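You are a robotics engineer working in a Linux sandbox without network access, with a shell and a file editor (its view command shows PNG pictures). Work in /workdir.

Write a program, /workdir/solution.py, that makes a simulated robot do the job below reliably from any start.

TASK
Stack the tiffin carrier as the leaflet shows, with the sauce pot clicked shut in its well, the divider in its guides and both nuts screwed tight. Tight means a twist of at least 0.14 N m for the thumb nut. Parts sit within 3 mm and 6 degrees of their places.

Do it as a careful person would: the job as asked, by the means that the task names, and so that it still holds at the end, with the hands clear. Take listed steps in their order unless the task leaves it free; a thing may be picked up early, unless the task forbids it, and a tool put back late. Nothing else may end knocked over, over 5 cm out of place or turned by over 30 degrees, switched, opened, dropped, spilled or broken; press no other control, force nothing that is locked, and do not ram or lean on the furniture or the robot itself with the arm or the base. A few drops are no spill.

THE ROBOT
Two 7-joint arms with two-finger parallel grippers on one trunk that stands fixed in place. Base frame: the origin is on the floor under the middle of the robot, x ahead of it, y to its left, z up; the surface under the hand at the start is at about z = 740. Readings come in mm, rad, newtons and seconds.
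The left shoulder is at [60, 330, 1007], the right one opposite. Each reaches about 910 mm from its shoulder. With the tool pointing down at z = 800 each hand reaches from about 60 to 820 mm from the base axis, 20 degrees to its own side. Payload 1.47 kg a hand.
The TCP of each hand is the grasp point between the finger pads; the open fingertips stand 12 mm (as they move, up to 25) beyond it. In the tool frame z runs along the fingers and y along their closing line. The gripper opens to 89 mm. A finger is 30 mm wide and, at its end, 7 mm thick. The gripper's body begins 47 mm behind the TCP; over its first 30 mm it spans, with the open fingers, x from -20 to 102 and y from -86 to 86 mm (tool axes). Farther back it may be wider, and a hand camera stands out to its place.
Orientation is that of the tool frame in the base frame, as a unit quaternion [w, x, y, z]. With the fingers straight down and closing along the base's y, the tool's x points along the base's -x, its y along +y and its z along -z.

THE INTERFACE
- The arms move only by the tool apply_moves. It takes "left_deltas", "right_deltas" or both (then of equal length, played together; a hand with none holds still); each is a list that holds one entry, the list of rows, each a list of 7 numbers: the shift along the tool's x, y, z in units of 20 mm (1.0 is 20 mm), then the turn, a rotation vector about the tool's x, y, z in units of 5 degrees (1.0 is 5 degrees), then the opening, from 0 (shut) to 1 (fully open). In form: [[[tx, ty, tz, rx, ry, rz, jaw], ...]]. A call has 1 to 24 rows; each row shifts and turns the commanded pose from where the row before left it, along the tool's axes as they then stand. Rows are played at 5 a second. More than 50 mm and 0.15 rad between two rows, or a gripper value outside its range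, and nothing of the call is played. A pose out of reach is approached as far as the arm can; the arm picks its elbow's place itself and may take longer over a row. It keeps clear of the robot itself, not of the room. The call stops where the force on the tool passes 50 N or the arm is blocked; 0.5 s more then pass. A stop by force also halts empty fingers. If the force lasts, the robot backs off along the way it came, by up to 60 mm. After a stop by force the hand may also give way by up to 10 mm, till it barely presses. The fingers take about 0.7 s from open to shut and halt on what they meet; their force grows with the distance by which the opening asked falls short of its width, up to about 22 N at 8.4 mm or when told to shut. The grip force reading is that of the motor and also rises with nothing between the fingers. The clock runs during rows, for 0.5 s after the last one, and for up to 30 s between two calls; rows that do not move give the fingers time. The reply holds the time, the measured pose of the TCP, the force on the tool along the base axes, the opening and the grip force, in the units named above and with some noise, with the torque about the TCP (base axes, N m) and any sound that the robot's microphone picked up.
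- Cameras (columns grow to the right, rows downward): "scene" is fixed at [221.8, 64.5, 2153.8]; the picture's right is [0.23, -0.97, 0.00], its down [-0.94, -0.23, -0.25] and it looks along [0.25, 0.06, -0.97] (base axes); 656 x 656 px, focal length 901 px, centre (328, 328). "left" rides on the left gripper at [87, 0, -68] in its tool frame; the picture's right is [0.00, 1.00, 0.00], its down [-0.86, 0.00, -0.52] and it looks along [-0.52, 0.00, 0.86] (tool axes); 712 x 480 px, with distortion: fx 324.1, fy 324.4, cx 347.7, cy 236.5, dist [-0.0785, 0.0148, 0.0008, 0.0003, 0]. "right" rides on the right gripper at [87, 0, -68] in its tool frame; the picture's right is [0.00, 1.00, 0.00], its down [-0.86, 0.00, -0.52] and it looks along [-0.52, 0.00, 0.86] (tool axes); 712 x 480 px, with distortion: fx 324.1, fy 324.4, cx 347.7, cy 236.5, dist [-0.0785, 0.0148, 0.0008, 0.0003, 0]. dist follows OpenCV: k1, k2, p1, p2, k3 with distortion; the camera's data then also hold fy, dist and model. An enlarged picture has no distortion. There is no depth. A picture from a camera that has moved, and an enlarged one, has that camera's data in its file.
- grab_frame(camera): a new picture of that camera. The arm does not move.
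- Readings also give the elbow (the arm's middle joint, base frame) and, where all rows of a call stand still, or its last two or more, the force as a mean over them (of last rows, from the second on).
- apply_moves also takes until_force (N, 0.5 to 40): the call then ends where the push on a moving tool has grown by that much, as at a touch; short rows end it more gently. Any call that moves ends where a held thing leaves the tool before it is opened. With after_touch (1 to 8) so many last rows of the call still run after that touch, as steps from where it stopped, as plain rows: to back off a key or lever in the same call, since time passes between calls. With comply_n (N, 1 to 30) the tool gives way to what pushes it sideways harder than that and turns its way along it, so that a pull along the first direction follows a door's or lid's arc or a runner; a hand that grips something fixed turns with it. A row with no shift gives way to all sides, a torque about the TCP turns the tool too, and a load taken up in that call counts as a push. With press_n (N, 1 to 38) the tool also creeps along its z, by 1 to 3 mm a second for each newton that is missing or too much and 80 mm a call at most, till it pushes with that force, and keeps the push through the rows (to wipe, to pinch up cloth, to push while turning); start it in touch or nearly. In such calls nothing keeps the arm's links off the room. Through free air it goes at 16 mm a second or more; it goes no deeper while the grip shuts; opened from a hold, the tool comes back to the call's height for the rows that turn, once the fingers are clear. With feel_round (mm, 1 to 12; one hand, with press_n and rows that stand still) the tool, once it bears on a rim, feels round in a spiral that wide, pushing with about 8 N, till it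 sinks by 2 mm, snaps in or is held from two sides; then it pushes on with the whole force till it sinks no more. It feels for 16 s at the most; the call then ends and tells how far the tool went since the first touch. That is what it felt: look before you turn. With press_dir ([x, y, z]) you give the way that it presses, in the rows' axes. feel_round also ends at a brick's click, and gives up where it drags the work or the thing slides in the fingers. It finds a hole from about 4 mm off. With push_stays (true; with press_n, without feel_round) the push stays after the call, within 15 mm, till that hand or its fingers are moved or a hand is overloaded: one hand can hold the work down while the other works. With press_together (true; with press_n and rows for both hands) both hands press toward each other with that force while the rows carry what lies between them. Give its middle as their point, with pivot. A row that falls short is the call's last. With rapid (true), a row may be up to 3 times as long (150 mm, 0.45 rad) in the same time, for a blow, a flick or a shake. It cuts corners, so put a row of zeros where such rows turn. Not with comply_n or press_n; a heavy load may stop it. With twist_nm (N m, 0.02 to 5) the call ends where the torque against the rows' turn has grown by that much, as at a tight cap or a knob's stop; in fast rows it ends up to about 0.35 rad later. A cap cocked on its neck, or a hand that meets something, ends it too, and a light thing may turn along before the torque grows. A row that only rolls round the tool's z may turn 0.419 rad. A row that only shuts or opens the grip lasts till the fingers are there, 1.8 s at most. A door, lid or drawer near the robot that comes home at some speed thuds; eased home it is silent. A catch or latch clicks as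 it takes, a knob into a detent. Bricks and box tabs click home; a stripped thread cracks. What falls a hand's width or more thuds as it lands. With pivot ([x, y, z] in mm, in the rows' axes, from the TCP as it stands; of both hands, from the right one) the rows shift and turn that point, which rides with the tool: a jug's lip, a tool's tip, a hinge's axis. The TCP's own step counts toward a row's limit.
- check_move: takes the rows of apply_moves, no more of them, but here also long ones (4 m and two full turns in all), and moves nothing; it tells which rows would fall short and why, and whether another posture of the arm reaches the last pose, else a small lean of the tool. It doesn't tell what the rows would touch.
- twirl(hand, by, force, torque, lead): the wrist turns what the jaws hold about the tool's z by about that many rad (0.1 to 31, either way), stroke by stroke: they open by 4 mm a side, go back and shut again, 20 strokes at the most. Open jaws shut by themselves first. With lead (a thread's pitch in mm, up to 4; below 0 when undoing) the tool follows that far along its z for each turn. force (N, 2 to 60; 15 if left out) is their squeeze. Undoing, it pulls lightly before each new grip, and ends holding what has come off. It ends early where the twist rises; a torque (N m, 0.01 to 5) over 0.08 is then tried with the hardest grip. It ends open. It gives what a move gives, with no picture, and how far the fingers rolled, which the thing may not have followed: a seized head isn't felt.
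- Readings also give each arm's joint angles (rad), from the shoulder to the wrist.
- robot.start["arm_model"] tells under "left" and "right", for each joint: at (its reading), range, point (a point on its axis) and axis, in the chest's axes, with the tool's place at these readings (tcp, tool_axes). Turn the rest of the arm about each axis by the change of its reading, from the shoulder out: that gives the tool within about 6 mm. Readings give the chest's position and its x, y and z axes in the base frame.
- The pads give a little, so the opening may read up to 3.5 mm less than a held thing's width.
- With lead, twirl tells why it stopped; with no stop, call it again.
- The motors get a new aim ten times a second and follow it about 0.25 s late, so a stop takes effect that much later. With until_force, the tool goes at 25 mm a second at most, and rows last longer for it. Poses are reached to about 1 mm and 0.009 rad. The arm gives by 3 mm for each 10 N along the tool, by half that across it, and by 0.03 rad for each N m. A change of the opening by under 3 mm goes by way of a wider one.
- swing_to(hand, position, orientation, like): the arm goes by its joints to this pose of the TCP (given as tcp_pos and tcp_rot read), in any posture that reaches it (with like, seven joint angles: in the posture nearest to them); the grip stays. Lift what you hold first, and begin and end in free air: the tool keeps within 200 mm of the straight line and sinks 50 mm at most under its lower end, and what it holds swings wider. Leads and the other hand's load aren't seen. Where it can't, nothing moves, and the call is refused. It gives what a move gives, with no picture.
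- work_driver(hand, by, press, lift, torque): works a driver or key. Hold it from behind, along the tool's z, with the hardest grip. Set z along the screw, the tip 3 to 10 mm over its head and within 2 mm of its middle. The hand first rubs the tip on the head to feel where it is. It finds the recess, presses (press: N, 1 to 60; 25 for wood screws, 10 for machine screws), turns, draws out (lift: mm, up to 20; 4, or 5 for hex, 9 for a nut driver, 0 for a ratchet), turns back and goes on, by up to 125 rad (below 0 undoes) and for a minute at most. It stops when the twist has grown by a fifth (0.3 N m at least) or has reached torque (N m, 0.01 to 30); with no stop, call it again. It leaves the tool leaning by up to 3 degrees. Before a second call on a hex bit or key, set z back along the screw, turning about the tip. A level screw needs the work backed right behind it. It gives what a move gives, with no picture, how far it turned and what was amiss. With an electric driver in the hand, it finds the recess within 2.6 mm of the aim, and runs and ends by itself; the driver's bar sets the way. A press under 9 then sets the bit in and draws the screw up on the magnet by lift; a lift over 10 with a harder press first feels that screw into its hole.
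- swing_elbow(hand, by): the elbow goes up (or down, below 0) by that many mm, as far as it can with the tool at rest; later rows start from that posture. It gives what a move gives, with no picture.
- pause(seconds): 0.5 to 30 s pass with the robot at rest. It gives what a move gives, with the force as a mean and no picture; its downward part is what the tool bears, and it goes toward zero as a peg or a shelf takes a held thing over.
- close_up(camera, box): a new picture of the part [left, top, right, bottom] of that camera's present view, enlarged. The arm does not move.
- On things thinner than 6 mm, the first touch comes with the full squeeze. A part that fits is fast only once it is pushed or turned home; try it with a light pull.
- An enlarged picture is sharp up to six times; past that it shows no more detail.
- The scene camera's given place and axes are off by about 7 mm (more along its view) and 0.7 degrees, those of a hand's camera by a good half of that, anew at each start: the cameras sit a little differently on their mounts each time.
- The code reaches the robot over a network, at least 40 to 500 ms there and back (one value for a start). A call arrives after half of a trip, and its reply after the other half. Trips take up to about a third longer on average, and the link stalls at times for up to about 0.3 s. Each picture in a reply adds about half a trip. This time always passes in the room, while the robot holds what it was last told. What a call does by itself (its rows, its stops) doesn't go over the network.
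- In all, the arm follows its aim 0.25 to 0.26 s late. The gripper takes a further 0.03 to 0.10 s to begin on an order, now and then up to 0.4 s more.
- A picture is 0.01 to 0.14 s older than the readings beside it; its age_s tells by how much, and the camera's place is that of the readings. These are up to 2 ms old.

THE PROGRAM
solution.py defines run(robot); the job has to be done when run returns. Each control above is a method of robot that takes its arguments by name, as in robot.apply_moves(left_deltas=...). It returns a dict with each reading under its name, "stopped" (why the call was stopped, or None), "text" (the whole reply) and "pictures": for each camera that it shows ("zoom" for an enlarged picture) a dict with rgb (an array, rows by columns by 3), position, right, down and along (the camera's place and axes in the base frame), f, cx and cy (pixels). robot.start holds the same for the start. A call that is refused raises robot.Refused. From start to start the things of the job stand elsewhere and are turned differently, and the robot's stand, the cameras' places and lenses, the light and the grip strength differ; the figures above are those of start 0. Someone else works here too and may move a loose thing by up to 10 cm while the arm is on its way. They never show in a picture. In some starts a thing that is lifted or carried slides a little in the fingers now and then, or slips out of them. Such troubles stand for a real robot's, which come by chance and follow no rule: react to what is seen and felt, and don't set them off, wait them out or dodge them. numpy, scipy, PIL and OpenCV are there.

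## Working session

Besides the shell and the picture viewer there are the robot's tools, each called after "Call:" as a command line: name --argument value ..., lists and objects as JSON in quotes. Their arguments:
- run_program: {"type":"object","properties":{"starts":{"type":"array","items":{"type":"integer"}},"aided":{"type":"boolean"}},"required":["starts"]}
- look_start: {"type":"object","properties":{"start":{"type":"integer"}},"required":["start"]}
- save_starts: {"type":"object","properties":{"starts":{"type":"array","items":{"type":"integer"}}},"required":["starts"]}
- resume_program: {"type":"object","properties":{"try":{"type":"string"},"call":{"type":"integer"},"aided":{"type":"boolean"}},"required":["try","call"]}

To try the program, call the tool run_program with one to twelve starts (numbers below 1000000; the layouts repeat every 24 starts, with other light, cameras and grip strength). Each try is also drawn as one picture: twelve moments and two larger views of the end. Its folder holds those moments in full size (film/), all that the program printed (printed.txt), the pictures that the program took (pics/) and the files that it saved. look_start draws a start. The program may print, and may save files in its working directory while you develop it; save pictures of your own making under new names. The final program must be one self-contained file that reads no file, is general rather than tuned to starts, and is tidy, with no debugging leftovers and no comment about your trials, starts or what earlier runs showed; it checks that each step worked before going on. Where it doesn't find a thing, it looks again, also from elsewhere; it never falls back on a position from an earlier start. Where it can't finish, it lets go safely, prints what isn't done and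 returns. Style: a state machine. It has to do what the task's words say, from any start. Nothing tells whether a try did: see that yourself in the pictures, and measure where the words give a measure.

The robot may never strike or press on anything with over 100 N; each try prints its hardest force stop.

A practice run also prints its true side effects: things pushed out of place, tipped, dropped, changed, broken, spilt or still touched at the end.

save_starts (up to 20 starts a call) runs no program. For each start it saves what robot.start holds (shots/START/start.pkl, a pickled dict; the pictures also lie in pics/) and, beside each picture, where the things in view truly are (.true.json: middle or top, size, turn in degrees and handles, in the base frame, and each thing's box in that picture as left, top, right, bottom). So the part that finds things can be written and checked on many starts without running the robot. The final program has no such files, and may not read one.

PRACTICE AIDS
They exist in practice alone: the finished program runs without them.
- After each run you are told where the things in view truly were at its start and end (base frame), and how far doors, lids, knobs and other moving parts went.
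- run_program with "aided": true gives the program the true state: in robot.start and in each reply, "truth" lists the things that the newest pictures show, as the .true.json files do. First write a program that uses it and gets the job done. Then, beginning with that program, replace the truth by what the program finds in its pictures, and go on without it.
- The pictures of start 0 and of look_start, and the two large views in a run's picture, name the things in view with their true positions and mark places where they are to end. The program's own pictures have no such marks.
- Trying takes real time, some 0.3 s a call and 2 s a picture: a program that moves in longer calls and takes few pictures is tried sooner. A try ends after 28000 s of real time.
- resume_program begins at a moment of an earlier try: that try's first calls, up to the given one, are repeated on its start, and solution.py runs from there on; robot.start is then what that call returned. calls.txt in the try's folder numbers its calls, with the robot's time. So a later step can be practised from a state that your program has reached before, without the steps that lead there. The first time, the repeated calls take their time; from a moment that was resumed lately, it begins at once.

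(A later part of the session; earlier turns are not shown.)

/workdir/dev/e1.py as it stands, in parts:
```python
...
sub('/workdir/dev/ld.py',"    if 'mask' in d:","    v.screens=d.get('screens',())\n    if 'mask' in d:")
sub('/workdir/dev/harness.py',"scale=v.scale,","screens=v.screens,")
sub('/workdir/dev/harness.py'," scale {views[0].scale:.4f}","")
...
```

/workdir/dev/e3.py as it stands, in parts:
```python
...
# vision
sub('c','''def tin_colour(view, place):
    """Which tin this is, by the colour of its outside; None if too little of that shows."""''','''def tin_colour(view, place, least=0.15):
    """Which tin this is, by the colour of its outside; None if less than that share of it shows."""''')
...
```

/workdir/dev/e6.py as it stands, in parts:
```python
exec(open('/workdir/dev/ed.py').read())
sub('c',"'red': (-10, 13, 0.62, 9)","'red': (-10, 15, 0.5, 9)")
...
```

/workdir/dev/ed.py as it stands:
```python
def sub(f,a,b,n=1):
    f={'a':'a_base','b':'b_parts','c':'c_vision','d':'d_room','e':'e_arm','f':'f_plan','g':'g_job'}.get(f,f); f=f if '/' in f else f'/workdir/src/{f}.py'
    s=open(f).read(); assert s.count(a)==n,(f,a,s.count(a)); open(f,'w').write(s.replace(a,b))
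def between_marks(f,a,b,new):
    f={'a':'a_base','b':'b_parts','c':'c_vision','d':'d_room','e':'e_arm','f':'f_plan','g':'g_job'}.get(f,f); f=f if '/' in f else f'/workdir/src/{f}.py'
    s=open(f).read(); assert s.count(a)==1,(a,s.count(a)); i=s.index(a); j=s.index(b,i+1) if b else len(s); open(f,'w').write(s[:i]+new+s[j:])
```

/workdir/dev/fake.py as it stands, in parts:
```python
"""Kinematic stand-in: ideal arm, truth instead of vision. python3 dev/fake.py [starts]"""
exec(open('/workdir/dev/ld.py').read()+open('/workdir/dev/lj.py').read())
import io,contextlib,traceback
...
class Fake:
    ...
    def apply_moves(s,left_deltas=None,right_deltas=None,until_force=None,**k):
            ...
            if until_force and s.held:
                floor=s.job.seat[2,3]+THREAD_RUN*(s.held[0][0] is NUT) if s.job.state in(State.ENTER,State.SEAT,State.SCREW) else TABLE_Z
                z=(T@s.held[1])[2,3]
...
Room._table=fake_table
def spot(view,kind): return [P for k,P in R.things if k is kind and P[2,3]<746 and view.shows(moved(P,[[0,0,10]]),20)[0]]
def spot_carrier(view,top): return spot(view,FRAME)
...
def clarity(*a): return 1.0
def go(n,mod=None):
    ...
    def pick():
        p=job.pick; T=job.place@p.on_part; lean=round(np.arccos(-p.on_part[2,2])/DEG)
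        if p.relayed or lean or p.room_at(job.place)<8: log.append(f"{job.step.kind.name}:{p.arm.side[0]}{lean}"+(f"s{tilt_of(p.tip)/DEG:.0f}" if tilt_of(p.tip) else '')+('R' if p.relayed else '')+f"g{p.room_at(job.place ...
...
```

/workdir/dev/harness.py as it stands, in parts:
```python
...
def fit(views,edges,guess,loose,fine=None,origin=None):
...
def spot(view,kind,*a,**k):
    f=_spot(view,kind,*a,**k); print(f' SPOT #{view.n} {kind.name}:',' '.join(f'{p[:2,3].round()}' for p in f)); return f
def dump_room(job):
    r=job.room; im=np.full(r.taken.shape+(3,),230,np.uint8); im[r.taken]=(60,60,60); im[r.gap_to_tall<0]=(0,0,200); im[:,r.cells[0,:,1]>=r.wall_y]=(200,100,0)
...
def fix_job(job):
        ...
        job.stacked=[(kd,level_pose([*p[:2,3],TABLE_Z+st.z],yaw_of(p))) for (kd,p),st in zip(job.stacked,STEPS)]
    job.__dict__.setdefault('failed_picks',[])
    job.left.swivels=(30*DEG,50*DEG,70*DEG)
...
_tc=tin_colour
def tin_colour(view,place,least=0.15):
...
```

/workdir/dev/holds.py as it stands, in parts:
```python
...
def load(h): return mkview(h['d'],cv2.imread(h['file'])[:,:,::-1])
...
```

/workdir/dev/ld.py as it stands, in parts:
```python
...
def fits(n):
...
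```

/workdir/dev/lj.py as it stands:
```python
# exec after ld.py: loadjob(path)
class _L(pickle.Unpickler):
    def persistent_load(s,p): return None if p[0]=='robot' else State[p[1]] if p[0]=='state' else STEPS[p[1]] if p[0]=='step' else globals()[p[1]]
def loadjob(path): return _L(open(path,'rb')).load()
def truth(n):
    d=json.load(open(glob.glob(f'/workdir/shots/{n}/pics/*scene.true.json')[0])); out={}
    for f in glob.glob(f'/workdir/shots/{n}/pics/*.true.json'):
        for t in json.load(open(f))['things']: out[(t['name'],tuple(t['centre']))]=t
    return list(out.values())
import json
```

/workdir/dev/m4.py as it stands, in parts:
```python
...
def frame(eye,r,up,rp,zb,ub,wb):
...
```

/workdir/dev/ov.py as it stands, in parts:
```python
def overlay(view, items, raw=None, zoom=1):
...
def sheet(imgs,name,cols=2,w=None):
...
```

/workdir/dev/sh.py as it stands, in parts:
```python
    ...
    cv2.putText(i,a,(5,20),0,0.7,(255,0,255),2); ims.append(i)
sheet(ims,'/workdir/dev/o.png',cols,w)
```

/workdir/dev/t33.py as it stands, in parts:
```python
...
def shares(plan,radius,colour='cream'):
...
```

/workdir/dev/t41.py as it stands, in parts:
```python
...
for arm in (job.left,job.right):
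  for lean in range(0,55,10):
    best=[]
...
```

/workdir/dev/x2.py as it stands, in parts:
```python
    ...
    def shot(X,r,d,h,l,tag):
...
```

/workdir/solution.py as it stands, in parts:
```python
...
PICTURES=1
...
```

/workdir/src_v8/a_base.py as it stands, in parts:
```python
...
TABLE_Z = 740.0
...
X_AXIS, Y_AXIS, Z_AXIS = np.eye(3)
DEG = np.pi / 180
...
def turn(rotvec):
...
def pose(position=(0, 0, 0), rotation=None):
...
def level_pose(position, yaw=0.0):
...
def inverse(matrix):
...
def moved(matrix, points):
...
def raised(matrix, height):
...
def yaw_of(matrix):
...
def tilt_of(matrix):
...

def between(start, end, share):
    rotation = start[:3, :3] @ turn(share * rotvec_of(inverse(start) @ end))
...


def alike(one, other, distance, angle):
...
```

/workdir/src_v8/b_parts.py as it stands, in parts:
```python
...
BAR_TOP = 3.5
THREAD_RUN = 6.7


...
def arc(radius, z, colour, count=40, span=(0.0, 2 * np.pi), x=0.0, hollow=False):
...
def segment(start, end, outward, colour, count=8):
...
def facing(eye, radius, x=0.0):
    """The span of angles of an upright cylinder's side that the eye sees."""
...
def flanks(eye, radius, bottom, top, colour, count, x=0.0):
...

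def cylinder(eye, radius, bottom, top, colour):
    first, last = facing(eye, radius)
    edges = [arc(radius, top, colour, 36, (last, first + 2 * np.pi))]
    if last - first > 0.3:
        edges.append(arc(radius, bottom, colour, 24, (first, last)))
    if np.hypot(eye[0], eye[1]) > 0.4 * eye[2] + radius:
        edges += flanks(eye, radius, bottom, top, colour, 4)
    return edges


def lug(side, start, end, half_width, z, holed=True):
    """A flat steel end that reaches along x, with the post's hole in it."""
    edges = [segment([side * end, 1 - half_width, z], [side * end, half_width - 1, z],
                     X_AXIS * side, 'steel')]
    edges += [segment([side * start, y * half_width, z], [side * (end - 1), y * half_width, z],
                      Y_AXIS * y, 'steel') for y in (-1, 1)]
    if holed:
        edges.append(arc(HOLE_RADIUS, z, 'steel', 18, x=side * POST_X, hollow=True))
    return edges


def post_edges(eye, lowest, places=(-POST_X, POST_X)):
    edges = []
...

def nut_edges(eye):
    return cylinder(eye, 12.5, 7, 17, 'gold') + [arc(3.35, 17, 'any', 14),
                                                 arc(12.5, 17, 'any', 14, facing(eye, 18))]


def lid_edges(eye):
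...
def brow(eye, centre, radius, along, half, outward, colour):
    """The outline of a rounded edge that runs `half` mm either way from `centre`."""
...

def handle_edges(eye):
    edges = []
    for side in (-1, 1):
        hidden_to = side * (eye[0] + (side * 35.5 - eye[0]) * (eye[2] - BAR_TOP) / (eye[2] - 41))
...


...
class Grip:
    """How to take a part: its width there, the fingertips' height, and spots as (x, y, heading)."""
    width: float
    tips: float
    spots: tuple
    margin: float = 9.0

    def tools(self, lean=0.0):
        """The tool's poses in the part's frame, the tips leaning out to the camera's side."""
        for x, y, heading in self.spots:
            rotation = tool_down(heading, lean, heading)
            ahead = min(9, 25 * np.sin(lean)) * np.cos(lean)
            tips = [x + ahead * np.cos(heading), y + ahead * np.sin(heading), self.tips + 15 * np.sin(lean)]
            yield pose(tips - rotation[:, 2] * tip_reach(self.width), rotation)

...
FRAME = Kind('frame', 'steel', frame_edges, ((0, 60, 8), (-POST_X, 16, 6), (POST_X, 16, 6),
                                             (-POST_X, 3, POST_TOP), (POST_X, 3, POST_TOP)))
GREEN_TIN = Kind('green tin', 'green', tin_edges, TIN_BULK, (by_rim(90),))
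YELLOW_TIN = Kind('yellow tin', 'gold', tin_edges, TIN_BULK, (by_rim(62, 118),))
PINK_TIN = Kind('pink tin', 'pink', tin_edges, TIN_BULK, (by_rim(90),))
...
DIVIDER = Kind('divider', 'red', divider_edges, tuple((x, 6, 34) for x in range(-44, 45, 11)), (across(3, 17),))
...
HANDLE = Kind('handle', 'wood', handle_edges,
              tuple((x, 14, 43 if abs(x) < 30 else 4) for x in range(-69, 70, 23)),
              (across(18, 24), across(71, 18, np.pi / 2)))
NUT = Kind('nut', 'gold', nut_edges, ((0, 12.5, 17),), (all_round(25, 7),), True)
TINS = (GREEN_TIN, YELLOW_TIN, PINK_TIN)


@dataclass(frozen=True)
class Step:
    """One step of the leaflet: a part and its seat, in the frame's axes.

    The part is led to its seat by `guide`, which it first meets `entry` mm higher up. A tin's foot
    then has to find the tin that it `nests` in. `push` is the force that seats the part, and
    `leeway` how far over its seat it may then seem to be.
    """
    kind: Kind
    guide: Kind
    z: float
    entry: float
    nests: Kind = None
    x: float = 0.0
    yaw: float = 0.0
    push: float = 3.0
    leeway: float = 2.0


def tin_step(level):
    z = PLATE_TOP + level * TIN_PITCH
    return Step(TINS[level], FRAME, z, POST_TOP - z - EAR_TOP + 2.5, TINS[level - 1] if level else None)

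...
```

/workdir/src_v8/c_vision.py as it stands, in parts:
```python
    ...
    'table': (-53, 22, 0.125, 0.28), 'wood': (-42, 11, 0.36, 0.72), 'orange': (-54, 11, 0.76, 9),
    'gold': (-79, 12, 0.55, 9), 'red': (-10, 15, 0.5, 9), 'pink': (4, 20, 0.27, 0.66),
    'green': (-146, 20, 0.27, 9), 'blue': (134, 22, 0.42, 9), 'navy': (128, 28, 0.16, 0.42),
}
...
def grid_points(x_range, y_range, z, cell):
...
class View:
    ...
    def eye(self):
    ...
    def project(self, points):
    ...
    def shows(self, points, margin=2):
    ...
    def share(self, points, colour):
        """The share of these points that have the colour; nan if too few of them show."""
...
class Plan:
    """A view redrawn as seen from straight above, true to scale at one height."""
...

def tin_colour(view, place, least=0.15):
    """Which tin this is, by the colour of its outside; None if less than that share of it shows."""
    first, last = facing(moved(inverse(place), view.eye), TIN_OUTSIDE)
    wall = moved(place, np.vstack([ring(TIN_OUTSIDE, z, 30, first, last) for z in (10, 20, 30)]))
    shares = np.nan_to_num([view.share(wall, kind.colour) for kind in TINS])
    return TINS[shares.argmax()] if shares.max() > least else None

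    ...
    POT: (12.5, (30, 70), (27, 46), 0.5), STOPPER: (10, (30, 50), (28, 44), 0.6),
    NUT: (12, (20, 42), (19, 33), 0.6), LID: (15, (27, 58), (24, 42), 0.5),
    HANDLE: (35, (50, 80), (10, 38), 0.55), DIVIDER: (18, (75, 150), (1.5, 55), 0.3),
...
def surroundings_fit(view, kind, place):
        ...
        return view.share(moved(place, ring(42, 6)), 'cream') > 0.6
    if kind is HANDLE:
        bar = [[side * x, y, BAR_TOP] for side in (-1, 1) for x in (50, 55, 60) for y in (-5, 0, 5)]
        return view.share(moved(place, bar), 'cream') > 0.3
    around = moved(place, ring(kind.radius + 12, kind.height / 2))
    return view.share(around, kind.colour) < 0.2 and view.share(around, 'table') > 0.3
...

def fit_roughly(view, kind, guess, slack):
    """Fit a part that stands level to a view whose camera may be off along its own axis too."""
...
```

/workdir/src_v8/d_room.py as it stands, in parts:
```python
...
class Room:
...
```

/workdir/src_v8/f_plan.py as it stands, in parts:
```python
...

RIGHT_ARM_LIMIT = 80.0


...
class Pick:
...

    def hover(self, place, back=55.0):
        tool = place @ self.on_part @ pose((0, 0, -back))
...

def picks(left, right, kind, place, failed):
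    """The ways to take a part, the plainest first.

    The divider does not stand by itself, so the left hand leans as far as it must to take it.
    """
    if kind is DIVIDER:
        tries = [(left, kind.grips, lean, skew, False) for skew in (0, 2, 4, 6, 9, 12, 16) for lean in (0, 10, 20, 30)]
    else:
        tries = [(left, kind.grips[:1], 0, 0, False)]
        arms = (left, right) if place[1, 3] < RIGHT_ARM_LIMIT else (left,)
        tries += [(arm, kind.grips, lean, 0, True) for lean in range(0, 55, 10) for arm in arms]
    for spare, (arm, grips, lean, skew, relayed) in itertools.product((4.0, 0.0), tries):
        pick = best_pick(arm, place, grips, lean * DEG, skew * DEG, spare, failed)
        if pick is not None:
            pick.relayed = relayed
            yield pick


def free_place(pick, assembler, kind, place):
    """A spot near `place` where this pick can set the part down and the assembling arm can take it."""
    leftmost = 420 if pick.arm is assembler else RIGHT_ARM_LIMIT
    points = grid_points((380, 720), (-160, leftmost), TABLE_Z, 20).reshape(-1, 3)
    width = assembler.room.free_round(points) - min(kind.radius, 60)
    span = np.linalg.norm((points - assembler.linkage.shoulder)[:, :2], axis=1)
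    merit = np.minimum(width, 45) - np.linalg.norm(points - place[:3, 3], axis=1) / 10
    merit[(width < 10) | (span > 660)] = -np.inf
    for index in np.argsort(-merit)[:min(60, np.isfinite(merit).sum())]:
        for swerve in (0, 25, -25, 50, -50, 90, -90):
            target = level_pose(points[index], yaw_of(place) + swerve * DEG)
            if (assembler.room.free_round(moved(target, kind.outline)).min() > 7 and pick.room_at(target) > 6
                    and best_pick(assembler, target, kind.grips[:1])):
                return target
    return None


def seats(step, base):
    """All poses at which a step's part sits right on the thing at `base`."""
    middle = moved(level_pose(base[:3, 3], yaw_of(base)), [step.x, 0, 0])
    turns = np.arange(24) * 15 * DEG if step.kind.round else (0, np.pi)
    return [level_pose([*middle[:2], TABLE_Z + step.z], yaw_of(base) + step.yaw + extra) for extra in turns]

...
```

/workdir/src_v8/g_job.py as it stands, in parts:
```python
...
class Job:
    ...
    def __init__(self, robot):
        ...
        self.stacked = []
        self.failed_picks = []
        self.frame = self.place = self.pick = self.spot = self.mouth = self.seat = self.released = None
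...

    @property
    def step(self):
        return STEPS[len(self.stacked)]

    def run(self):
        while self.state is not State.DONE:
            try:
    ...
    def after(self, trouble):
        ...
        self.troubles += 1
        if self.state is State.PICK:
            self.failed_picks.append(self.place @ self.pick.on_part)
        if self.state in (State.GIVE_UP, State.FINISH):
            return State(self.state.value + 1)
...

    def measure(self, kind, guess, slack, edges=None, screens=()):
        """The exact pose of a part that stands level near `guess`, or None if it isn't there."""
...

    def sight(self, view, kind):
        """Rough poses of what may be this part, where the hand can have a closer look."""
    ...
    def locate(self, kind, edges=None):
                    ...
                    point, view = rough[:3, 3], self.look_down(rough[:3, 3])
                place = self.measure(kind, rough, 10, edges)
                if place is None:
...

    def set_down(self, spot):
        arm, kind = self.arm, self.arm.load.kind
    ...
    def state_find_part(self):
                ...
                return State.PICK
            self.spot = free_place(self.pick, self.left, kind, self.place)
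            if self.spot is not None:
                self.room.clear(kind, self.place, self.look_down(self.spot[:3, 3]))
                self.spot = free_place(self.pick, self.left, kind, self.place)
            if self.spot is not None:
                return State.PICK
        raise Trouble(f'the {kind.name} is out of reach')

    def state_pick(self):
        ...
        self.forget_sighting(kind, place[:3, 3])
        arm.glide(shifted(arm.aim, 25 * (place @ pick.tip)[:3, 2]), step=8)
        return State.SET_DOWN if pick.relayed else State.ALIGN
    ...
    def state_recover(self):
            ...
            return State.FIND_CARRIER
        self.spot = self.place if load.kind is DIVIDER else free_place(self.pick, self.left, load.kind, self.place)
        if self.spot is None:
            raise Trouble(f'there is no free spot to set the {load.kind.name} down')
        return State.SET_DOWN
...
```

```bash
cd /workdir; cat dev/mc.py; python3 - <<'E'
exec(open('/workdir/dev/ed.py').read())
sub('b','''            ahead = min(9, 25 * np.sin(lean)) * np.cos(lean)
            tips = [x + ahead * np.cos(heading), y + ahead * np.sin(heading), self.tips + 15 * np.sin(lean)]
''','''            ahead = np.clip(25 * np.sin(lean), -9, 9) * np.cos(lean)
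            tips = [x + ahead * np.cos(heading), max(y + ahead * np.sin(heading), self.floor + 15 * np.cos(lean)),
                    self.tips + 15 * abs(np.sin(lean))]
''')
sub('b','''    """How to take a part: its width there, the fingertips' height, and spots as (x, y, heading)."""
    width: float
    tips: float
    spots: tuple
''','''    """How to take a part: its width there, the fingertips' height, and spots as (x, y, heading).

    Where the part lies on its side, the fingertips keep to a y above `floor`.
    """
    width: float
    tips: float
    spots: tuple
    floor: float = -np.inf
''')
E
sed -i 's/for lean in range(0,55,10)/for lean in (-25,-20,-15,-10,-5,0)/' dev/t41.py; python3 dev/t41.py
```

```text
"""mc.py N layouts : random displacements of each part; which have no pick"""
exec(open('/workdir/dev/fake.py').read().split("if __name__")[0])
import copy
N=int(sys.argv[1]); real=sys.stdout
def trial(job,kind,th,target):
    old=th[1]; th[1]=target; room=job.room; keep=(room.taken.copy(),room.gap_to_loose); v0=R.v; aim=job.left.aim
    try:
        job.look_down(old[:3,3]); view=job.look_down(target[:3,3]); room.clear(kind,target,view)
        for pick in picks(job.left,job.right,kind,target,[]):
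            tag=f"{pick.arm.side[0]}{np.arccos(-pick.on_part[2,2]-1e-9)/DEG:.0f}g{pick.room_at(target):.0f}"
            if not pick.relayed or free_place(pick,job.left,kind,target) is not None: return tag
        return 'NONE'
    except Trouble as e: return 'NONE:'+str(e)
    finally: th[1]=old; room.taken,room.gap_to_loose=keep; R.v=job.readings.values=v0; job.left.aim=aim
def pts(k,P): return np.array([(*moved(P,[x,0,0])[:2],r) for x,r,_ in k.bulk])
def mod(R_):
    pass
_fp=Job.state_find_part; seen=set()
def fp(job):
    key=(LAY,len(job.stacked))
    if key not in seen:
        seen.add(key); job.use(job.left); kind=job.step.kind; rng=np.random.default_rng(LAY*100+key[1])
        place,_=job.locate(kind); th=next(t for t in R.things if t[1] is place or np.allclose(t[1],place)); cnt=0
        for _ in range(200):
            if cnt>=N or kind is DIVIDER: break
            a,d=rng.uniform(0,2*np.pi),rng.uniform(50,100); T=shifted(place,[d*np.cos(a),d*np.sin(a),0]); A=pts(kind,T)
            ok=(A[:,1]+A[:,2]).max()<job.room.wall_y-5 and not((A[:,0]+A[:,2]>856)&(A[:,1]>-20)).any() and (A[:,0]-A[:,2]).min()>260
            for t in R.things:
                if t is not th and t[1][2,3]<750:
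                    B=pts(t[0],t[1]); ok&=(np.linalg.norm(A[:,None,:2]-B[None,:,:2],axis=2)-A[:,None,2]-B[None,:,2]).min()>10
            if not ok: continue
            cnt+=1; r=trial(job,kind,th,T)
            print('MC',LAY,kind.name.replace(' ','_'),*T[:2,3].round().astype(int),round(yaw_of(T)/DEG),'frame',*job.frame[:2,3].round().astype(int),'wall',job.room.wall_y,r,file=real,flush=True)
    return _fp(job)
Job.state_find_part=fp
for LAY in map(int,sys.argv[2:]): go(LAY)
[594.12 162.34 740.  ] 500.0
left -25 [(-6.1, -90.0, 53.1, -6.1, -6.1, -6.1, 625.0), (-11.2, 60.0, 62.7, -11.2, -11.2, -11.2, 617.0), (-13.0, 75.0, 44.4, -13.0, -13.0, -13.0, 589.0)]
left -20 [(-0.3, 45.0, 64.6, -0.3, -0.3, -0.3, 630.0), (-4.1, -75.0, 62.4, -4.1, -4.1, -0.1, 636.0), (-10.9, -90.0, 50.8, -10.9, -10.9, -10.9, 615.0)]
left -15 [(2.7, 30.0, 66.0, 2.7, 2.7, 6.1, 631.0), (0.7, -75.0, 53.6, 0.7, 0.7, 0.7, 622.0), (-1.4, -60.0, 60.5, -1.4, -1.4, 4.4, 635.0)]
left -10 [(4.9, 30.0, 54.5, 4.9, 4.9, 4.9, 615.0), (3.3, -60.0, 50.7, 3.3, 3.3, 3.3, 618.0), (-0.1, 15.0, 58.5, -0.1, -0.1, -0.1, 622.0)]
left -5 [(0.8, 30.0, 44.6, 0.8, 0.8, 0.8, 600.0), (-1.6, -60.0, 42.5, -1.6, -1.6, -1.6, 601.0), (-6.2, 120.0, 30.5, -6.2, -6.2, -6.2, 569.0)]
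left 0 [(-2.5, 30.0, 36.1, -2.5, -2.5, -2.5, 585.0), (-5.6, -60.0, 36.1, -5.6, -5.6, -5.6, 585.0), (-6.2, 120.0, 36.1, -6.2, -6.2, -6.2, 585.0)]
right -25 [(-13.0, -105.0, 46.0, -13.0, -13.0, -13.0, 631.0), (-13.0, -120.0, 41.3, -13.0, -13.0, -13.0, 617.0), (-28.0, -150.0, 46.1, -28.0, -28.0, -28.0, 609.0)]
right -20 [(-13.0, -120.0, 38.7, -13.0, -13.0, -13.0, 633.0), (-27.0, -165.0, 33.4, -27.0, -27.0, -27.0, 632.0), (-inf, -150.0, -inf, -25.8, -25.8, -25.8, 627.0)]
right -15 []
right -10 []
right -5 []
right 0 []
```

```bash
cd /workdir; python3 - <<'E'
exec(open('/workdir/dev/ed.py').read())
# ---- base
sub('a','''def between(start, end, share):''','''def lies(place):
    """Whether a part at this pose lies on its side."""
    return tilt_of(place) > 45 * DEG


def between(start, end, share):''')
# ---- parts
sub('b','''def cylinder(eye, radius, bottom, top, colour):
    first, last = facing(eye, radius)
    edges = [arc(radius, top, colour, 36, (last, first + 2 * np.pi))]
    if last - first > 0.3:
        edges.append(arc(radius, bottom, colour, 24, (first, last)))
    if np.hypot(eye[0], eye[1]) > 0.4 * eye[2] + radius:
        edges += flanks(eye, radius, bottom, top, colour, 4)
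    return edges
''','''def cylinder(eye, radius, bottom, top, colour):
    first, last = facing(eye, radius)
    edges = [arc(radius, top, colour, 36, (last, first + 2 * np.pi))]
    if last - first > 0.3:
        edges.append(arc(radius, bottom, colour, 24, (first, last)))
    if np.hypot(eye[0], eye[1]) > 0.4 * eye[2] + radius:
        edges += flanks(eye, radius, bottom, top, colour, 4)
    return edges


def from_the_side(eye):
    return eye[2] < 0.6 * np.hypot(eye[0], eye[1])


def face_outline(eye, radius, z, way, count):
    """The outline of a cylinder's end that faces up (`way` = 1) or down, as seen from the side."""
    first, last = facing(eye, radius)
    edge = arc(radius, z, 'gold', count, (last + 0.3, first + 2 * np.pi - 0.3) if way * (eye[2] - z) > 0
               else (first + 0.3, last - 0.3))
    edge.outward = np.tile(way * Z_AXIS, (count, 1))
    return edge
''')
sub('b','''def nut_edges(eye):
''','''def nut_edges(eye):
    if from_the_side(eye):
        return [face_outline(eye, 12.5, 17, 1, 16), face_outline(eye, BOSS_RADIUS, 0, -1, 10),
                *flanks(eye, 12.5, 8, 16, 'gold', 8), *flanks(eye, BOSS_RADIUS, 0.5, 4, 'gold', 6)]
''')
sub('b','''THREAD_RUN = 6.7
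''','''BOSS_RADIUS, THREAD_RUN = 6.0, 6.7
''')
sub('b','''def handle_edges(eye):
    edges = []
''','''def handle_side_edges(eye):
    edges = []
    for side, z in ((-1, 0), (1, BAR_TOP)):
        y = 5 if side * (eye[2] - 35) < 8 else -5
        edges += [segment([-79, 12, z], [79, 12, z], Z_AXIS * side, 'any', 24),
                  segment([side * 35.5, 9, 7], [side * 35.5, 9, 41], X_AXIS * side, 'any', 14),
                  brow(eye, np.array([0, y, 35 + side * 4]), 4, X_AXIS, 26, Z_AXIS * side, 'wood')]
    return edges


def handle_edges(eye):
    if from_the_side(eye):
        return handle_side_edges(eye)
    edges = []
''')
sub('b','''TINS = (GREEN_TIN, YELLOW_TIN, PINK_TIN)

''','''TINS = (GREEN_TIN, YELLOW_TIN, PINK_TIN)


@dataclass(frozen=True)
class Tipped:
    """How a part lies that has fallen on its side, and the grip by which it is stood up again.

    It is turned about its x by `angle`, its origin is `height` over the table, and its coloured
    body has its middle at z = `middle`.
    """
    angle: float
    height: float
    middle: float
    grip: Grip

    def at(self, point, yaw):
        """The part's pose when its coloured body lies at this point."""
        lying = pose((0, self.middle, self.height), turn(X_AXIS * self.angle))
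        return level_pose([*point[:2], TABLE_Z], yaw) @ lying


TIPPED = {HANDLE: Tipped(94.3 * DEG, 12.2, 35.0, Grip(71, 10, ((0, 0, -np.pi / 2),), -7.0)),
          NUT: Tipped(90 * DEG, 12.5, 8.5, Grip(25, 1.5, ((0, -6, -np.pi / 2),), -11.0))}

''')
# ---- vision
sub('c',"""'pink': (4, 20, 0.27, 0.66),
    'green': (-146, 20, 0.27, 9),""","""'pink': (2, 22, 0.25, 0.66),
    'green': (-134, 32, 0.2, 9),""")
sub('c','''def tin_colour(view, place, least=0.15):
    """Which tin this is, by the colour of its outside; None if less than that share of it shows."""''','''def tin_colour(view, place):
    """Which tin this is, by the colour of its outside; None if too little of that shows."""''')
sub('c',"for z in (10, 20, 30)]))","for z in (18, 26, 34)]))")
sub('c',"if shares.max() > least else None","if shares.max() > 0.2 else None")
sub('c',"NUT: (12, (20, 42), (19, 33), 0.6)","NUT: (12, (20, 42), (15, 33), 0.55)")
sub('c','''def fit_roughly(view, kind, guess, slack):''','''def fit_tipped(view, kind):
    """Fits of a part that lies on its side to the patches of its colour in the view."""
    tipped, loose = TIPPED[kind], freedom(np.eye(3), (4, 4, 0), (0, 0, 0.27 if kind.round else 0.08))
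    for middle, yaw, *_ in Plan(view, TABLE_Z + tipped.height, 0.5).blobs(kind.colour):
        for extra in np.radians(range(0, 360, 30 if kind.round else 180)):
            yield fit([view], kind.edges, tipped.at(middle, yaw + extra), loose, origin=middle)


def fit_roughly(view, kind, guess, slack):''')
E
grep -n "tin_colour" src/*.py dev/fake.py dev/harness.py; python3 - <<'E'
exec(open('/workdir/dev/ld.py').read())
fs=fits('026:118'); ims=[]
for n in (619,632):
    v=fs[n]['load']()
    t=time.time(); r=sorted(fit_tipped(v,NUT),key=lambda f:-f[1]*clarity(v,nut_edges,f[0])); print(time.time()-t)
    print([(p[:2,3].round(1),round(yaw_of(p)/DEG),round(float(a),2),round(float(clarity(v,nut_edges,p)),2)) for p,a in r[:6]])
    print('upright',fit_level(v,NUT,level_pose([488,54,740]),10))
    p=r[0][0]; x,y=v.project(p[:3,3]); im=cv2.resize(cv2.getRectSubPix(np.ascontiguousarray(v.shot['rgb'][:,:,::-1]),(100,100),(x,y)),None,fx=6,fy=6,interpolation=cv2.INTER_CUBIC)
    for q in v.project(edge_points(nut_edges,p,v.eye)): cv2.circle(im,tuple(((q-[x,y]+50)*6).astype(int).tolist()),2,(0,0,255),-1)
    ims.append(im)
sheet(ims,'/workdir/dev/o.png',2,None)
E
```

```text
src/c_vision.py:175:def tin_colour(view, place):
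src/c_vision.py:199:            if score > 0.25 and tin_colour(view, place) is None:
src/c_vision.py:205:            if score > 0.25 and tin_colour(view, place) in (kind, None):
src/g_job.py:109:            kind = tin_colour(view, tin, 0.3)
src/g_job.py:298:                roughs = [(view, rough) for view, rough in roughs if tin_colour(view, rough)] or roughs
dev/fake.py:58:def tin_colour(view,place,least=0): return min((t for t in R.things if t[0] in TINS),key=lambda t:np.linalg.norm(t[1][:3,3]-place[:3,3]))[0]
dev/harness.py:106:_tc=tin_colour
dev/harness.py:107:def tin_colour(view,place,least=0.15):
1.16695237159729
[(array([488.5,  43.9]), 178, 0.7, 1.31), (array([479.7,  55.1]), 59, 0.35, 1.03), (array([498.1,  56.3]), -60, 0.48, 0.74), (array([481.3,  57.6]), 41, 0.39, 0.88), (array([481.2,  53.4]), 103, 0.41, 0.79), (array([498.5,  48.6]), -133, 0.35, 0.89)]
upright (array([[  1.  ,   0.  ,   0.  , 489.74],
       [  0.  ,   1.  ,   0.  ,  55.91],
       [  0.  ,   0.  ,   1.  , 740.  ],
       [  0.  ,   0.  ,   0.  ,   1.  ]]), np.float64(0.4659090909090909))
0.7146141529083252
[(array([488.2,  43.2]), 177, 0.8, 1.31), (array([480.1,  54.2]), 54, 0.36, 1.15), (array([480.4,  50.6]), 114, 0.48, 0.86), (array([496.3,  54.7]), -24, 0.53, 0.74), (array([495.2,  47.4]), -108, 0.43, 0.92), (array([480.1,  51.4]), 110, 0.43, 0.9)]
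upright (array([[  1.  ,   0.  ,   0.  , 489.56],
       [  0.  ,   1.  ,   0.  ,  55.25],
       [  0.  ,   0.  ,   1.  , 740.  ],
       [  0.  ,   0.  ,   0.  ,   1.  ]]), np.float64(0.4659090909090909))
```

View /workdir/dev/o.png

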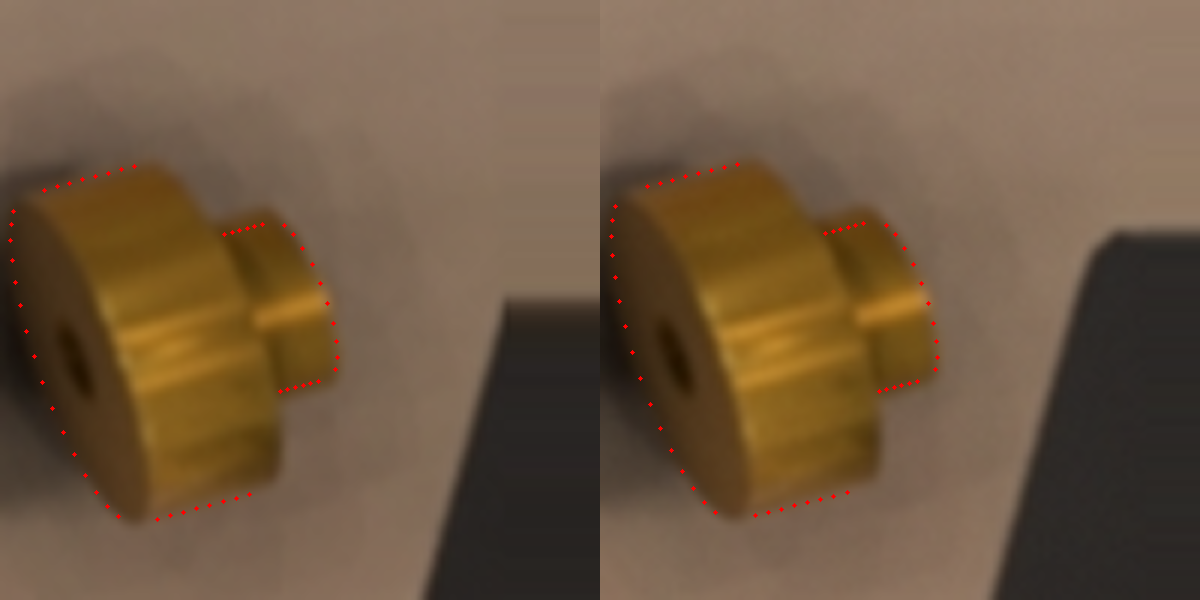

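```bash
cd /workdir; python3 - <<'E'
exec(open('/workdir/dev/ed.py').read())
between_marks('b','def face_outline(','def lug(','')
sub('b','''        return [face_outline(eye, 12.5, 17, 1, 16), face_outline(eye, BOSS_RADIUS, 0, -1, 10),
                *flanks(eye, 12.5, 8, 16, 'gold', 8), *flanks(eye, BOSS_RADIUS, 0.5, 4, 'gold', 6)]
''','''        near = np.add(facing(eye, 12.5), (0.3, -0.3))
        return [*(arc(radius, z, 'any', 12, near) for radius, z in ((12.5, 17), (12.5, 7), (BOSS_RADIUS, 0))),
                *flanks(eye, 12.5, 8, 16, 'gold', 8), *flanks(eye, BOSS_RADIUS, 0.5, 4, 'gold', 6)]
''')
sub('b','BOSS_RADIUS, THREAD_RUN = 6.0, 6.7','BOSS_RADIUS, THREAD_RUN = 6.5, 6.7')
sub('c','''    if kind is HANDLE:
        bar = [[side * x, y, BAR_TOP] for side in (-1, 1) for x in (50, 55, 60) for y in (-5, 0, 5)]
        return view.share(moved(place, bar), 'cream') > 0.3
''','')
# ---- planning
sub('f','''RIGHT_ARM_LIMIT = 80.0
''','''# How far to the left the right hand takes parts, and how far it carries them.
RIGHT_ARM_REACH, RIGHT_ARM_RANGE = 160.0, 80.0
RIGHTING_LEAN = 64
''')
sub('f','''    def hover(self, place, back=55.0):''','''    @property
    def can_stand_up(self):
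        """Whether the hand stays clear of the table with the part upright."""
        return -self.on_part[2, 2] > np.cos((RIGHTING_LEAN + 1) * DEG)

    def hover(self, place, back=55.0):''')
between_marks('f','def picks(','def seats(','''def picks(left, right, kind, place, failed):
    """The ways to take a part, the plainest first.

    The divider does not stand by itself, so the left hand leans as far as it must to take it.
    A part that lies on its side is taken so that it can be stood up, or else laid better first.
    """
    arms = (left, right) if place[1, 3] < RIGHT_ARM_REACH else (left,)
    if kind is DIVIDER:
        tries = [(left, kind.grips, lean, skew, False) for skew in (0, 2, 4, 6, 9, 12, 16) for lean in (0, 10, 20, 30)]
    elif lies(place):
        tries = [(arm, [TIPPED[kind].grip], lean, 0, True) for lean in (RIGHTING_LEAN, 90, 78, 104) for arm in arms]
    else:
        tries = [(left, kind.grips[:1], 0, 0, False)]
        tries += [(arm, kind.grips, lean, 0, True) for lean in (0, 10, -10, 20, 30, 40, 50) for arm in arms]
    for spare, (arm, grips, lean, skew, relayed) in itertools.product((4.0, 0.0), tries):
        pick = best_pick(arm, place, grips, lean * DEG, skew * DEG, spare, failed)
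        if pick is not None:
            pick.relayed = relayed
            yield pick


def free_place(pick, assembler, kind, place, failed):
    """A spot near `place` where this pick can set the part down and the assembling arm can take it, or None."""
    leftmost = 420 if pick.arm is assembler else RIGHT_ARM_RANGE
    points = grid_points((380, 720), (-160, leftmost), TABLE_Z, 20).reshape(-1, 3)
    width = assembler.room.free_round(points) - min(kind.radius, 60)
    span = np.linalg.norm((points - assembler.linkage.shoulder)[:, :2], axis=1)
    merit = np.minimum(width, 45) - np.linalg.norm(points - place[:3, 3], axis=1) / 10
    merit[(width < 10) | (span > 660)] = -np.inf
    lay, grips, lean = level_pose, kind.grips[:1], 0.0
    if not pick.can_stand_up:
        lay, grips, lean = TIPPED[kind].at, [TIPPED[kind].grip], RIGHTING_LEAN * DEG
    for index in np.argsort(-merit)[:min(120, np.isfinite(merit).sum())]:
        for swerve in sorted(range(-180, 180, 30), key=abs):
            target = lay(points[index], yaw_of(place) + swerve * DEG)
            tool = target @ pick.on_part
            if (assembler.room.free_round(moved(target, kind.outline)).min() > 7 and pick.room_at(target) > 6
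                    and pick.arm.can_be_at(raised(tool, 60), -np.inf) and best_pick(assembler, target, grips, lean)
                    and not any(alike(tool, other, 50, 20 * DEG) for other in failed)):
                return target
    return None


''')
# ---- job
sub('g','''        if self.state is State.PICK:
            self.failed_picks.append(self.place @ self.pick.on_part)
''','''        if self.state in (State.PICK, State.SET_DOWN):
            self.failed.append((self.place if self.state is State.PICK else self.spot) @ self.pick.on_part)
''')
import re
s=open('/workdir/src/g_job.py').read().replace('failed_picks','failed'); open('/workdir/src/g_job.py','w').write(s)
between_marks('g','    def measure(self','    def sight(','''    def measure(self, kind, guess, slack, edges=None, screens=(), any_way=False):
        """The exact pose of a part near `guess`, or None if it isn't there; with `any_way` it may have tipped over."""
        camera = self.arm.camera
        view = self.arm.past_load(camera.of(edges or kind.edges, guess, slack + 4))
        view.screens = screens
        place, agreement = fit_level(view, kind, guess, slack, edges)
        rough = place
        if not camera.calibrated:
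            rough, rough_agreement = fit_roughly(view, kind, place, slack)
            agreement = max(agreement, rough_agreement)
        # From above, a tin has much the outline of the bare frame.
        if kind is FRAME and not self.stacked and clarity(view, lambda eye: post_edges(eye, 70), rough) < 0.75:
            return None
        if any_way and kind in TIPPED and agreement < 0.85:
            fits = [(place, agreement), *fit_tipped(view, kind)]
            place, agreement = max(fits, key=lambda entry: entry[1] * clarity(view, kind.edges, entry[0]))
        return place if agreement > 0.55 else None

''')
sub('g','kind = tin_colour(view, tin, 0.3)','kind = tin_colour(view, tin)')
sub('g','place = self.measure(kind, rough, 10, edges)','place = self.measure(kind, rough, 10, edges, any_way=True)')
sub('g','''            self.spot = free_place(self.pick, self.left, kind, self.place)
            if self.spot is not None:
                self.room.clear(kind, self.place, self.look_down(self.spot[:3, 3]))
                self.spot = free_place(self.pick, self.left, kind, self.place)
            if self.spot is not None:
                return State.PICK
''','''            if self.choose_spot():
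                self.room.clear(kind, self.place, self.look_down(self.spot[:3, 3]))
                if self.choose_spot():
                    return State.PICK
''')
sub('g','''    def set_down(self, spot):''','''    def choose_spot(self):
        """Choose where the part is to be set down; returns whether there is such a spot."""
        kind = self.step.kind
        self.spot = self.place if kind is DIVIDER else free_place(self.pick, self.left, kind, self.place, self.failed)
        return self.spot is not None

    def set_down(self, spot):''')
sub('g','''        self.spot = self.place if load.kind is DIVIDER else free_place(self.pick, self.left, load.kind, self.place)
        if self.spot is None:
''','''        if not self.choose_spot():
''')
sub('g','''25 * (place @ pick.tip)[:3, 2]), step=8)''','''25 * (place @ pick.tip @ inverse(place))[:3, 2]), step=8)''')
sub('/workdir/dev/harness.py','''def tin_colour(view,place,least=0.15):
    k=_tc(view,place,least)
    if least>0.15: print(f' TIN #{view.n}',k and k.name,[l for l in (0.4,0.5,0.6,0.7,0.8,0.9) if _tc(view,place,l)][-1:])
''','''def tin_colour(view,place):
    k=_tc(view,place)
    if sys._getframe(1).f_code.co_name=='identify': print(f' TIN #{view.n}',k and k.name)
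''')
sub('/workdir/dev/harness.py',"job.__dict__.setdefault('failed_picks',[])","job.__dict__.setdefault('failed',[])")
sub('/workdir/dev/harness.py',"def dump_room(job):",'''_ft=fit_tipped
def fit_tipped(view,kind):
    QUIET[0]=1
    try: r=list(_ft(view,kind))
    finally: QUIET[0]=0
    best=sorted(r,key=lambda f:-f[1]*clarity(view,kind.edges,f[0]))[:3]
    print(f' TIPPED #{view.n}',[(p[:2,3].round(1),round(yaw_of(p)/DEG),round(float(a),2),round(float(clarity(view,kind.edges,p)),2)) for p,a in best])
    if best and PICTURES: cv2.imwrite(f'f{view.n:04d}_tipped.jpg',overlay(view,[(kind.edges,best[0][0])],view.shot['rgb']))
    return r
def dump_room(job):''')
sub('/workdir/dev/mc.py','free_place(pick,job.left,kind,target)','free_place(pick,job.left,kind,target,[])')
E
cat > dev/t42.py <<'E'
exec(open('/workdir/dev/ld.py').read()); exec(open('/workdir/dev/lj.py').read())
job=loadjob('/workdir/runs/026_start118/s625.pkl'); r=job.room
r.taken[:]=False; r.gap_to_loose=r._gaps(r.taken)
for kind in (HANDLE,NUT):
  tp=TIPPED[kind]; on=next(tp.grip.tools(RIGHTING_LEAN*DEG))
  for arm in (job.left,job.right):
    p=Pick(arm,tp.grip,on,np.eye(4)); print(kind.name,arm.side,'count of yaws: stand up / take lying')
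    for x in range(700,339,-60):
        row=[]
        for y in range(400,-181,-70):
            a=sum(p.room_at(level_pose([x,y,740],yaw*DEG))>6 and arm.can_be_at(raised(level_pose([x,y,740],yaw*DEG)@on,60),-np.inf) for yaw in range(0,360,30))
            b=sum(p.room_at(tp.at([x,y],yaw*DEG))>4 for yaw in range(0,360,30))
            row.append(f'{a:2d}/{b:<2d}')
        print(x,' '.join(row))
E
python3 dev/t42.py
```

```text
handle left count of yaws: stand up / take lying
700  0/4   0/3   0/3   0/1   0/0   0/1   1/3   1/3   1/1 
640  0/6   0/4   0/2   0/0   0/0   0/1   1/3   1/5   1/4 
580  0/5   0/2   0/0   0/0   0/0   2/3   2/4   2/7   2/6 
520  2/5   0/3   0/2   0/0   2/1   2/4   2/10  2/8   2/7 
460  2/4   2/4   1/5   2/3   4/4   3/7   2/10  3/12  2/7 
400  2/4   2/6   2/8   3/7   3/7   4/9   3/9   3/11  2/9 
340  3/4   3/6   3/8   3/8   5/9   3/9   4/10  4/10  4/10
handle right count of yaws: stand up / take lying
700  0/0   0/0   0/0   0/0   1/0   1/2   1/4   3/6   3/7 
640  0/0   0/0   0/0   0/0   0/0   1/2   1/4   2/8   4/9 
580  0/0   0/0   0/0   0/0   0/0   2/1   3/5   4/10  5/11
520  0/0   0/1   1/1   2/1   1/1   3/3   4/9   5/10  5/9 
460  1/0   1/2   1/3   2/4   3/5   4/9   6/10  6/10  7/9 
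400  1/2   1/5   1/5   3/6   3/8   5/11  7/10  7/10  6/9 
340  2/4   2/5   2/5   3/9   5/10  5/9   6/10  6/10  4/9 
nut left count of yaws: stand up / take lying
700  0/4   0/4   0/3   0/2   0/1   0/1   1/3   1/4   1/2 
640  0/5   0/6   0/4   0/0   0/0   2/2   1/5   1/5   1/4 
580  1/5   0/4   0/2   0/0   0/0   2/4   2/4   2/6   2/6 
520  2/5   1/4   0/3   0/2   2/2   2/5   2/9   2/8   2/7 
460  2/5   3/5   1/6   2/6   5/6   3/8   2/9   3/12  2/7 
400  2/5   2/6   3/8   3/8   4/8   4/9   3/11  3/12  2/9 
340  3/4   3/6   3/8   3/8   5/9   3/9   4/10  4/11  4/11
nut right count of yaws: stand up / take lying
700  0/0   0/0   0/0   0/0   1/0   1/2   1/4   3/6   3/7 
640  0/0   0/0   0/0   0/0   0/0   1/3   1/5   2/8   4/9 
580  0/0   0/0   0/0   0/0   0/0   2/3   3/5   4/9   5/11
520  0/0   0/1   1/2   2/2   0/2   3/4   4/8   5/10  5/10
460  1/0   2/2   1/4   2/5   4/7   5/9   6/8   6/10  7/10
400  1/2   1/5   2/5   3/5   4/8   5/10  6/10  7/10  6/10
340  2/4   2/6   2/5   3/9   5/10  5/10  6/9   5/10  3/9 
```

```bash
cd /workdir; python3 - <<'E'
exec(open('/workdir/dev/ed.py').read())
sub('/workdir/dev/fake.py',"State.SCREW) else TABLE_Z","State.SCREW) else s.job.spot[2,3] if s.job.state is State.SET_DOWN else TABLE_Z")
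sub('/workdir/dev/fake.py',"k is kind and P[2,3]<746 and","k is kind and (P[2,3]<746 or lies(P)) and")
sub('/workdir/dev/fake.py',"lean=round(np.arccos(-p.on_part[2,2])/DEG)","lean=round(np.arccos(np.clip(-p.on_part[2,2],-1,1))/DEG)")
E
cat > dev/mc2.py <<'E'
"""mc2.py SEED layouts : handle and nuts lie on their sides near where they stood"""
exec(open('/workdir/dev/fake.py').read().split("if __name__")[0])
seed=int(sys.argv[1])
def pts(k,P): return np.array([(*moved(P,[x,0,z])[:2],r) for x,r,t in k.bulk for z in (0,t)])
_fp=Job.state_find_part; seen=set()
def fp(job):
    key=(LAY,len(job.stacked)); kind=job.step.kind
    if key not in seen and kind in TIPPED:
        seen.add(key); rng=np.random.default_rng(seed*10000+LAY*100+key[1])
        th=next(t for t in R.things if t[0] is kind and t[1][2,3]<746)
        for _ in range(200):
            c=th[1][:2,3] if rng.random()<.5 else np.array([rng.uniform(420,640),rng.uniform(-120,380)])
            T=TIPPED[kind].at(c+rng.uniform(-30,30,2),rng.uniform(0,2*np.pi)); A=pts(kind,T)
            ok=(A[:,1]+A[:,2]).max()<job.room.wall_y-5 and not((A[:,0]+A[:,2]>856)&(A[:,1]>-20)).any()
            for t in R.things:
                if t is not th and t[1][2,3]<755:
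                    B=pts(t[0],t[1]); ok&=(np.linalg.norm(A[:,None,:2]-B[None,:,:2],axis=2)-A[:,None,2]-B[None,:,2]).min()>25
            if ok: break
        th[1]=T; R.notes.append(f'{kind.name} at {T[:2,3].round()} yaw {yaw_of(T)/DEG:.0f} frame {job.frame[:2,3].round()}')
    return _fp(job)
Job.state_find_part=fp
for LAY in map(int,sys.argv[2:]): go(LAY)
E
(timeout 560 python3 dev/mc2.py 1 0 1 2 3 4 5 > /tmp/a.txt 2>&1 & timeout 560 python3 dev/mc2.py 1 6 7 8 9 10 22 > /tmp/b.txt 2>&1; wait); cat /tmp/a.txt /tmp/b.txt | cut -c1-220
```

```text
0 done 9 t1156 calls 584 pics 156 cpu 44 sauce pot:l20Rg13 lid:r10Rg37 handle:r64Rg86
       X: Traceback (most recent call last):
         File "<string>", line 74, in go
         File "<string>", line 1712, in run
         File "/workdir/dev/mc2.py", line 10, in fp
           th=next(t for t in R.things if t[0] is kind and t[1][2,3]<746)
       StopIteration
       
       handle at [484.  70.] yaw -88 frame [605. 175.]
       nut at [536. 268.] yaw -145 frame [605. 175.]
1 done 9 t1105 calls 558 pics 151 cpu 33 divider:l10g6 lid:l20Rg18 handle:r64Rg22 nut:l0g8
       X: Traceback (most recent call last):
         File "<string>", line 74, in go
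         File "<string>", line 1712, in run
         File "/workdir/dev/mc2.py", line 10, in fp
           th=next(t for t in R.things if t[0] is kind and t[1][2,3]<746)
       StopIteration
       
       handle at [ 843. -175.] yaw -120 frame [641. 175.]
       nut at [400. 196.] yaw 150 frame [641. 175.]
2 done 7 t796 calls 397 pics 129 cpu 36 divider:l10g33
       FIND_PART: the handle is out of reach
       Not done: the handle
       Not done: the nut
       handle at [ 835. -153.] yaw 60 frame [613. 161.]
3 done 8 t961 calls 472 pics 152 cpu 45 lid:r0Rg67 handle:r64Rg15
       FIND_PART: the nut is out of reach
       Not done: the nut
       handle at [ 861. -232.] yaw -106 frame [614. 142.]
       nut at [441. 228.] yaw -76 frame [614. 142.]
4 done 9 t1135 calls 574 pics 157 cpu 45 handle:l90Rg10 handle:l64Rg67 nut:l20Rg6
       X: Traceback (most recent call last):
         File "<string>", line 74, in go
         File "<string>", line 1712, in run
         File "/workdir/dev/mc2.py", line 10, in fp
           th=next(t for t in R.things if t[0] is kind and t[1][2,3]<746)
       StopIteration
       
       handle at [596. 393.] yaw -32 frame [637. 221.]
       nut at [488. 152.] yaw -175 frame [637. 221.]
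5 done 10 t1538 calls 781 pics 201 cpu 48 divider:l21s6g27 lid:r10Rg28 handle:l104Rg14 handle:l64Rg7 nut:l64Rg14 nut:l64Rg39
       handle at [459. 165.] yaw 59 frame [630. 140.]
       nut at [726.  29.] yaw -41 frame [630. 140.]
       nut at [596. 262.] yaw -115 frame [630. 140.]
6 done 9 t1160 calls 583 pics 158 cpu 48 lid:r10Rg49 handle:l90Rg65 handle:l64Rg25
       X: Traceback (most recent call last):
         File "<string>", line 74, in go
         File "<string>", line 1712, in run
         File "/workdir/dev/mc2.py", line 10, in fp
           th=next(t for t in R.things if t[0] is kind and t[1][2,3]<746)
       StopIteration
       
       handle at [492. 336.] yaw -92 frame [593. 154.]
       nut at [556. -61.] yaw 8 frame [593. 154.]
7 done 10 t1515 calls 772 pics 199 cpu 59 stopper:l10Rg25 divider:l30g7 handle:l90Rg20 handle:l64Rg18 nut:l64Rg78 nut:l64Rg63
       handle at [538.  75.] yaw 113 frame [622. 235.]
       nut at [410. 239.] yaw -136 frame [622. 235.]
       unreachable row FIND_PART nut [357. 220. 936.] stretch 228
       unreachable row FIND_PART nut [357. 220. 961.] stretch 235
8 done 7 t851 calls 425 pics 136 cpu 39 divider:l10g7 lid:r0Rg43
       FIND_PART: the handle is out of reach
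       Not done: the handle
       Not done: the nut
       handle at [ 884. -261.] yaw -135 frame [634. 153.]
9 done 10 t1662 calls 832 pics 211 cpu 80 stopper:r0Rg36 divider:l2s2g30 lid:r10Rg35 handle:r64Rg90 nut:l90Rg29 nut:l64Rg21 nut:l104Rg1 nut:l64Rg14
       handle at [ 893. -205.] yaw -100 frame [576. 162.]
       nut at [475.  24.] yaw 180 frame [576. 162.]
       nut at [685. 289.] yaw -48 frame [576. 162.]
10 done 7 t790 calls 394 pics 129 cpu 28 divider:l20s2g11
       FIND_PART: the handle is out of reach
       Not done: the handle
       Not done: the nut
       handle at [844. -94.] yaw 1 frame [641. 170.]
22 done 9 t1218 calls 617 pics 185 cpu 47 handle:l64Rg13 nut:r64Rg53
       FIND_PART: the nut is out of reach
       Not done: the nut
       handle at [467. 333.] yaw 72 frame [593. 159.]
       nut at [515.  49.] yaw -87 frame [593. 159.]
       nut at [701. 117.] yaw -146 frame [593. 159.]
```

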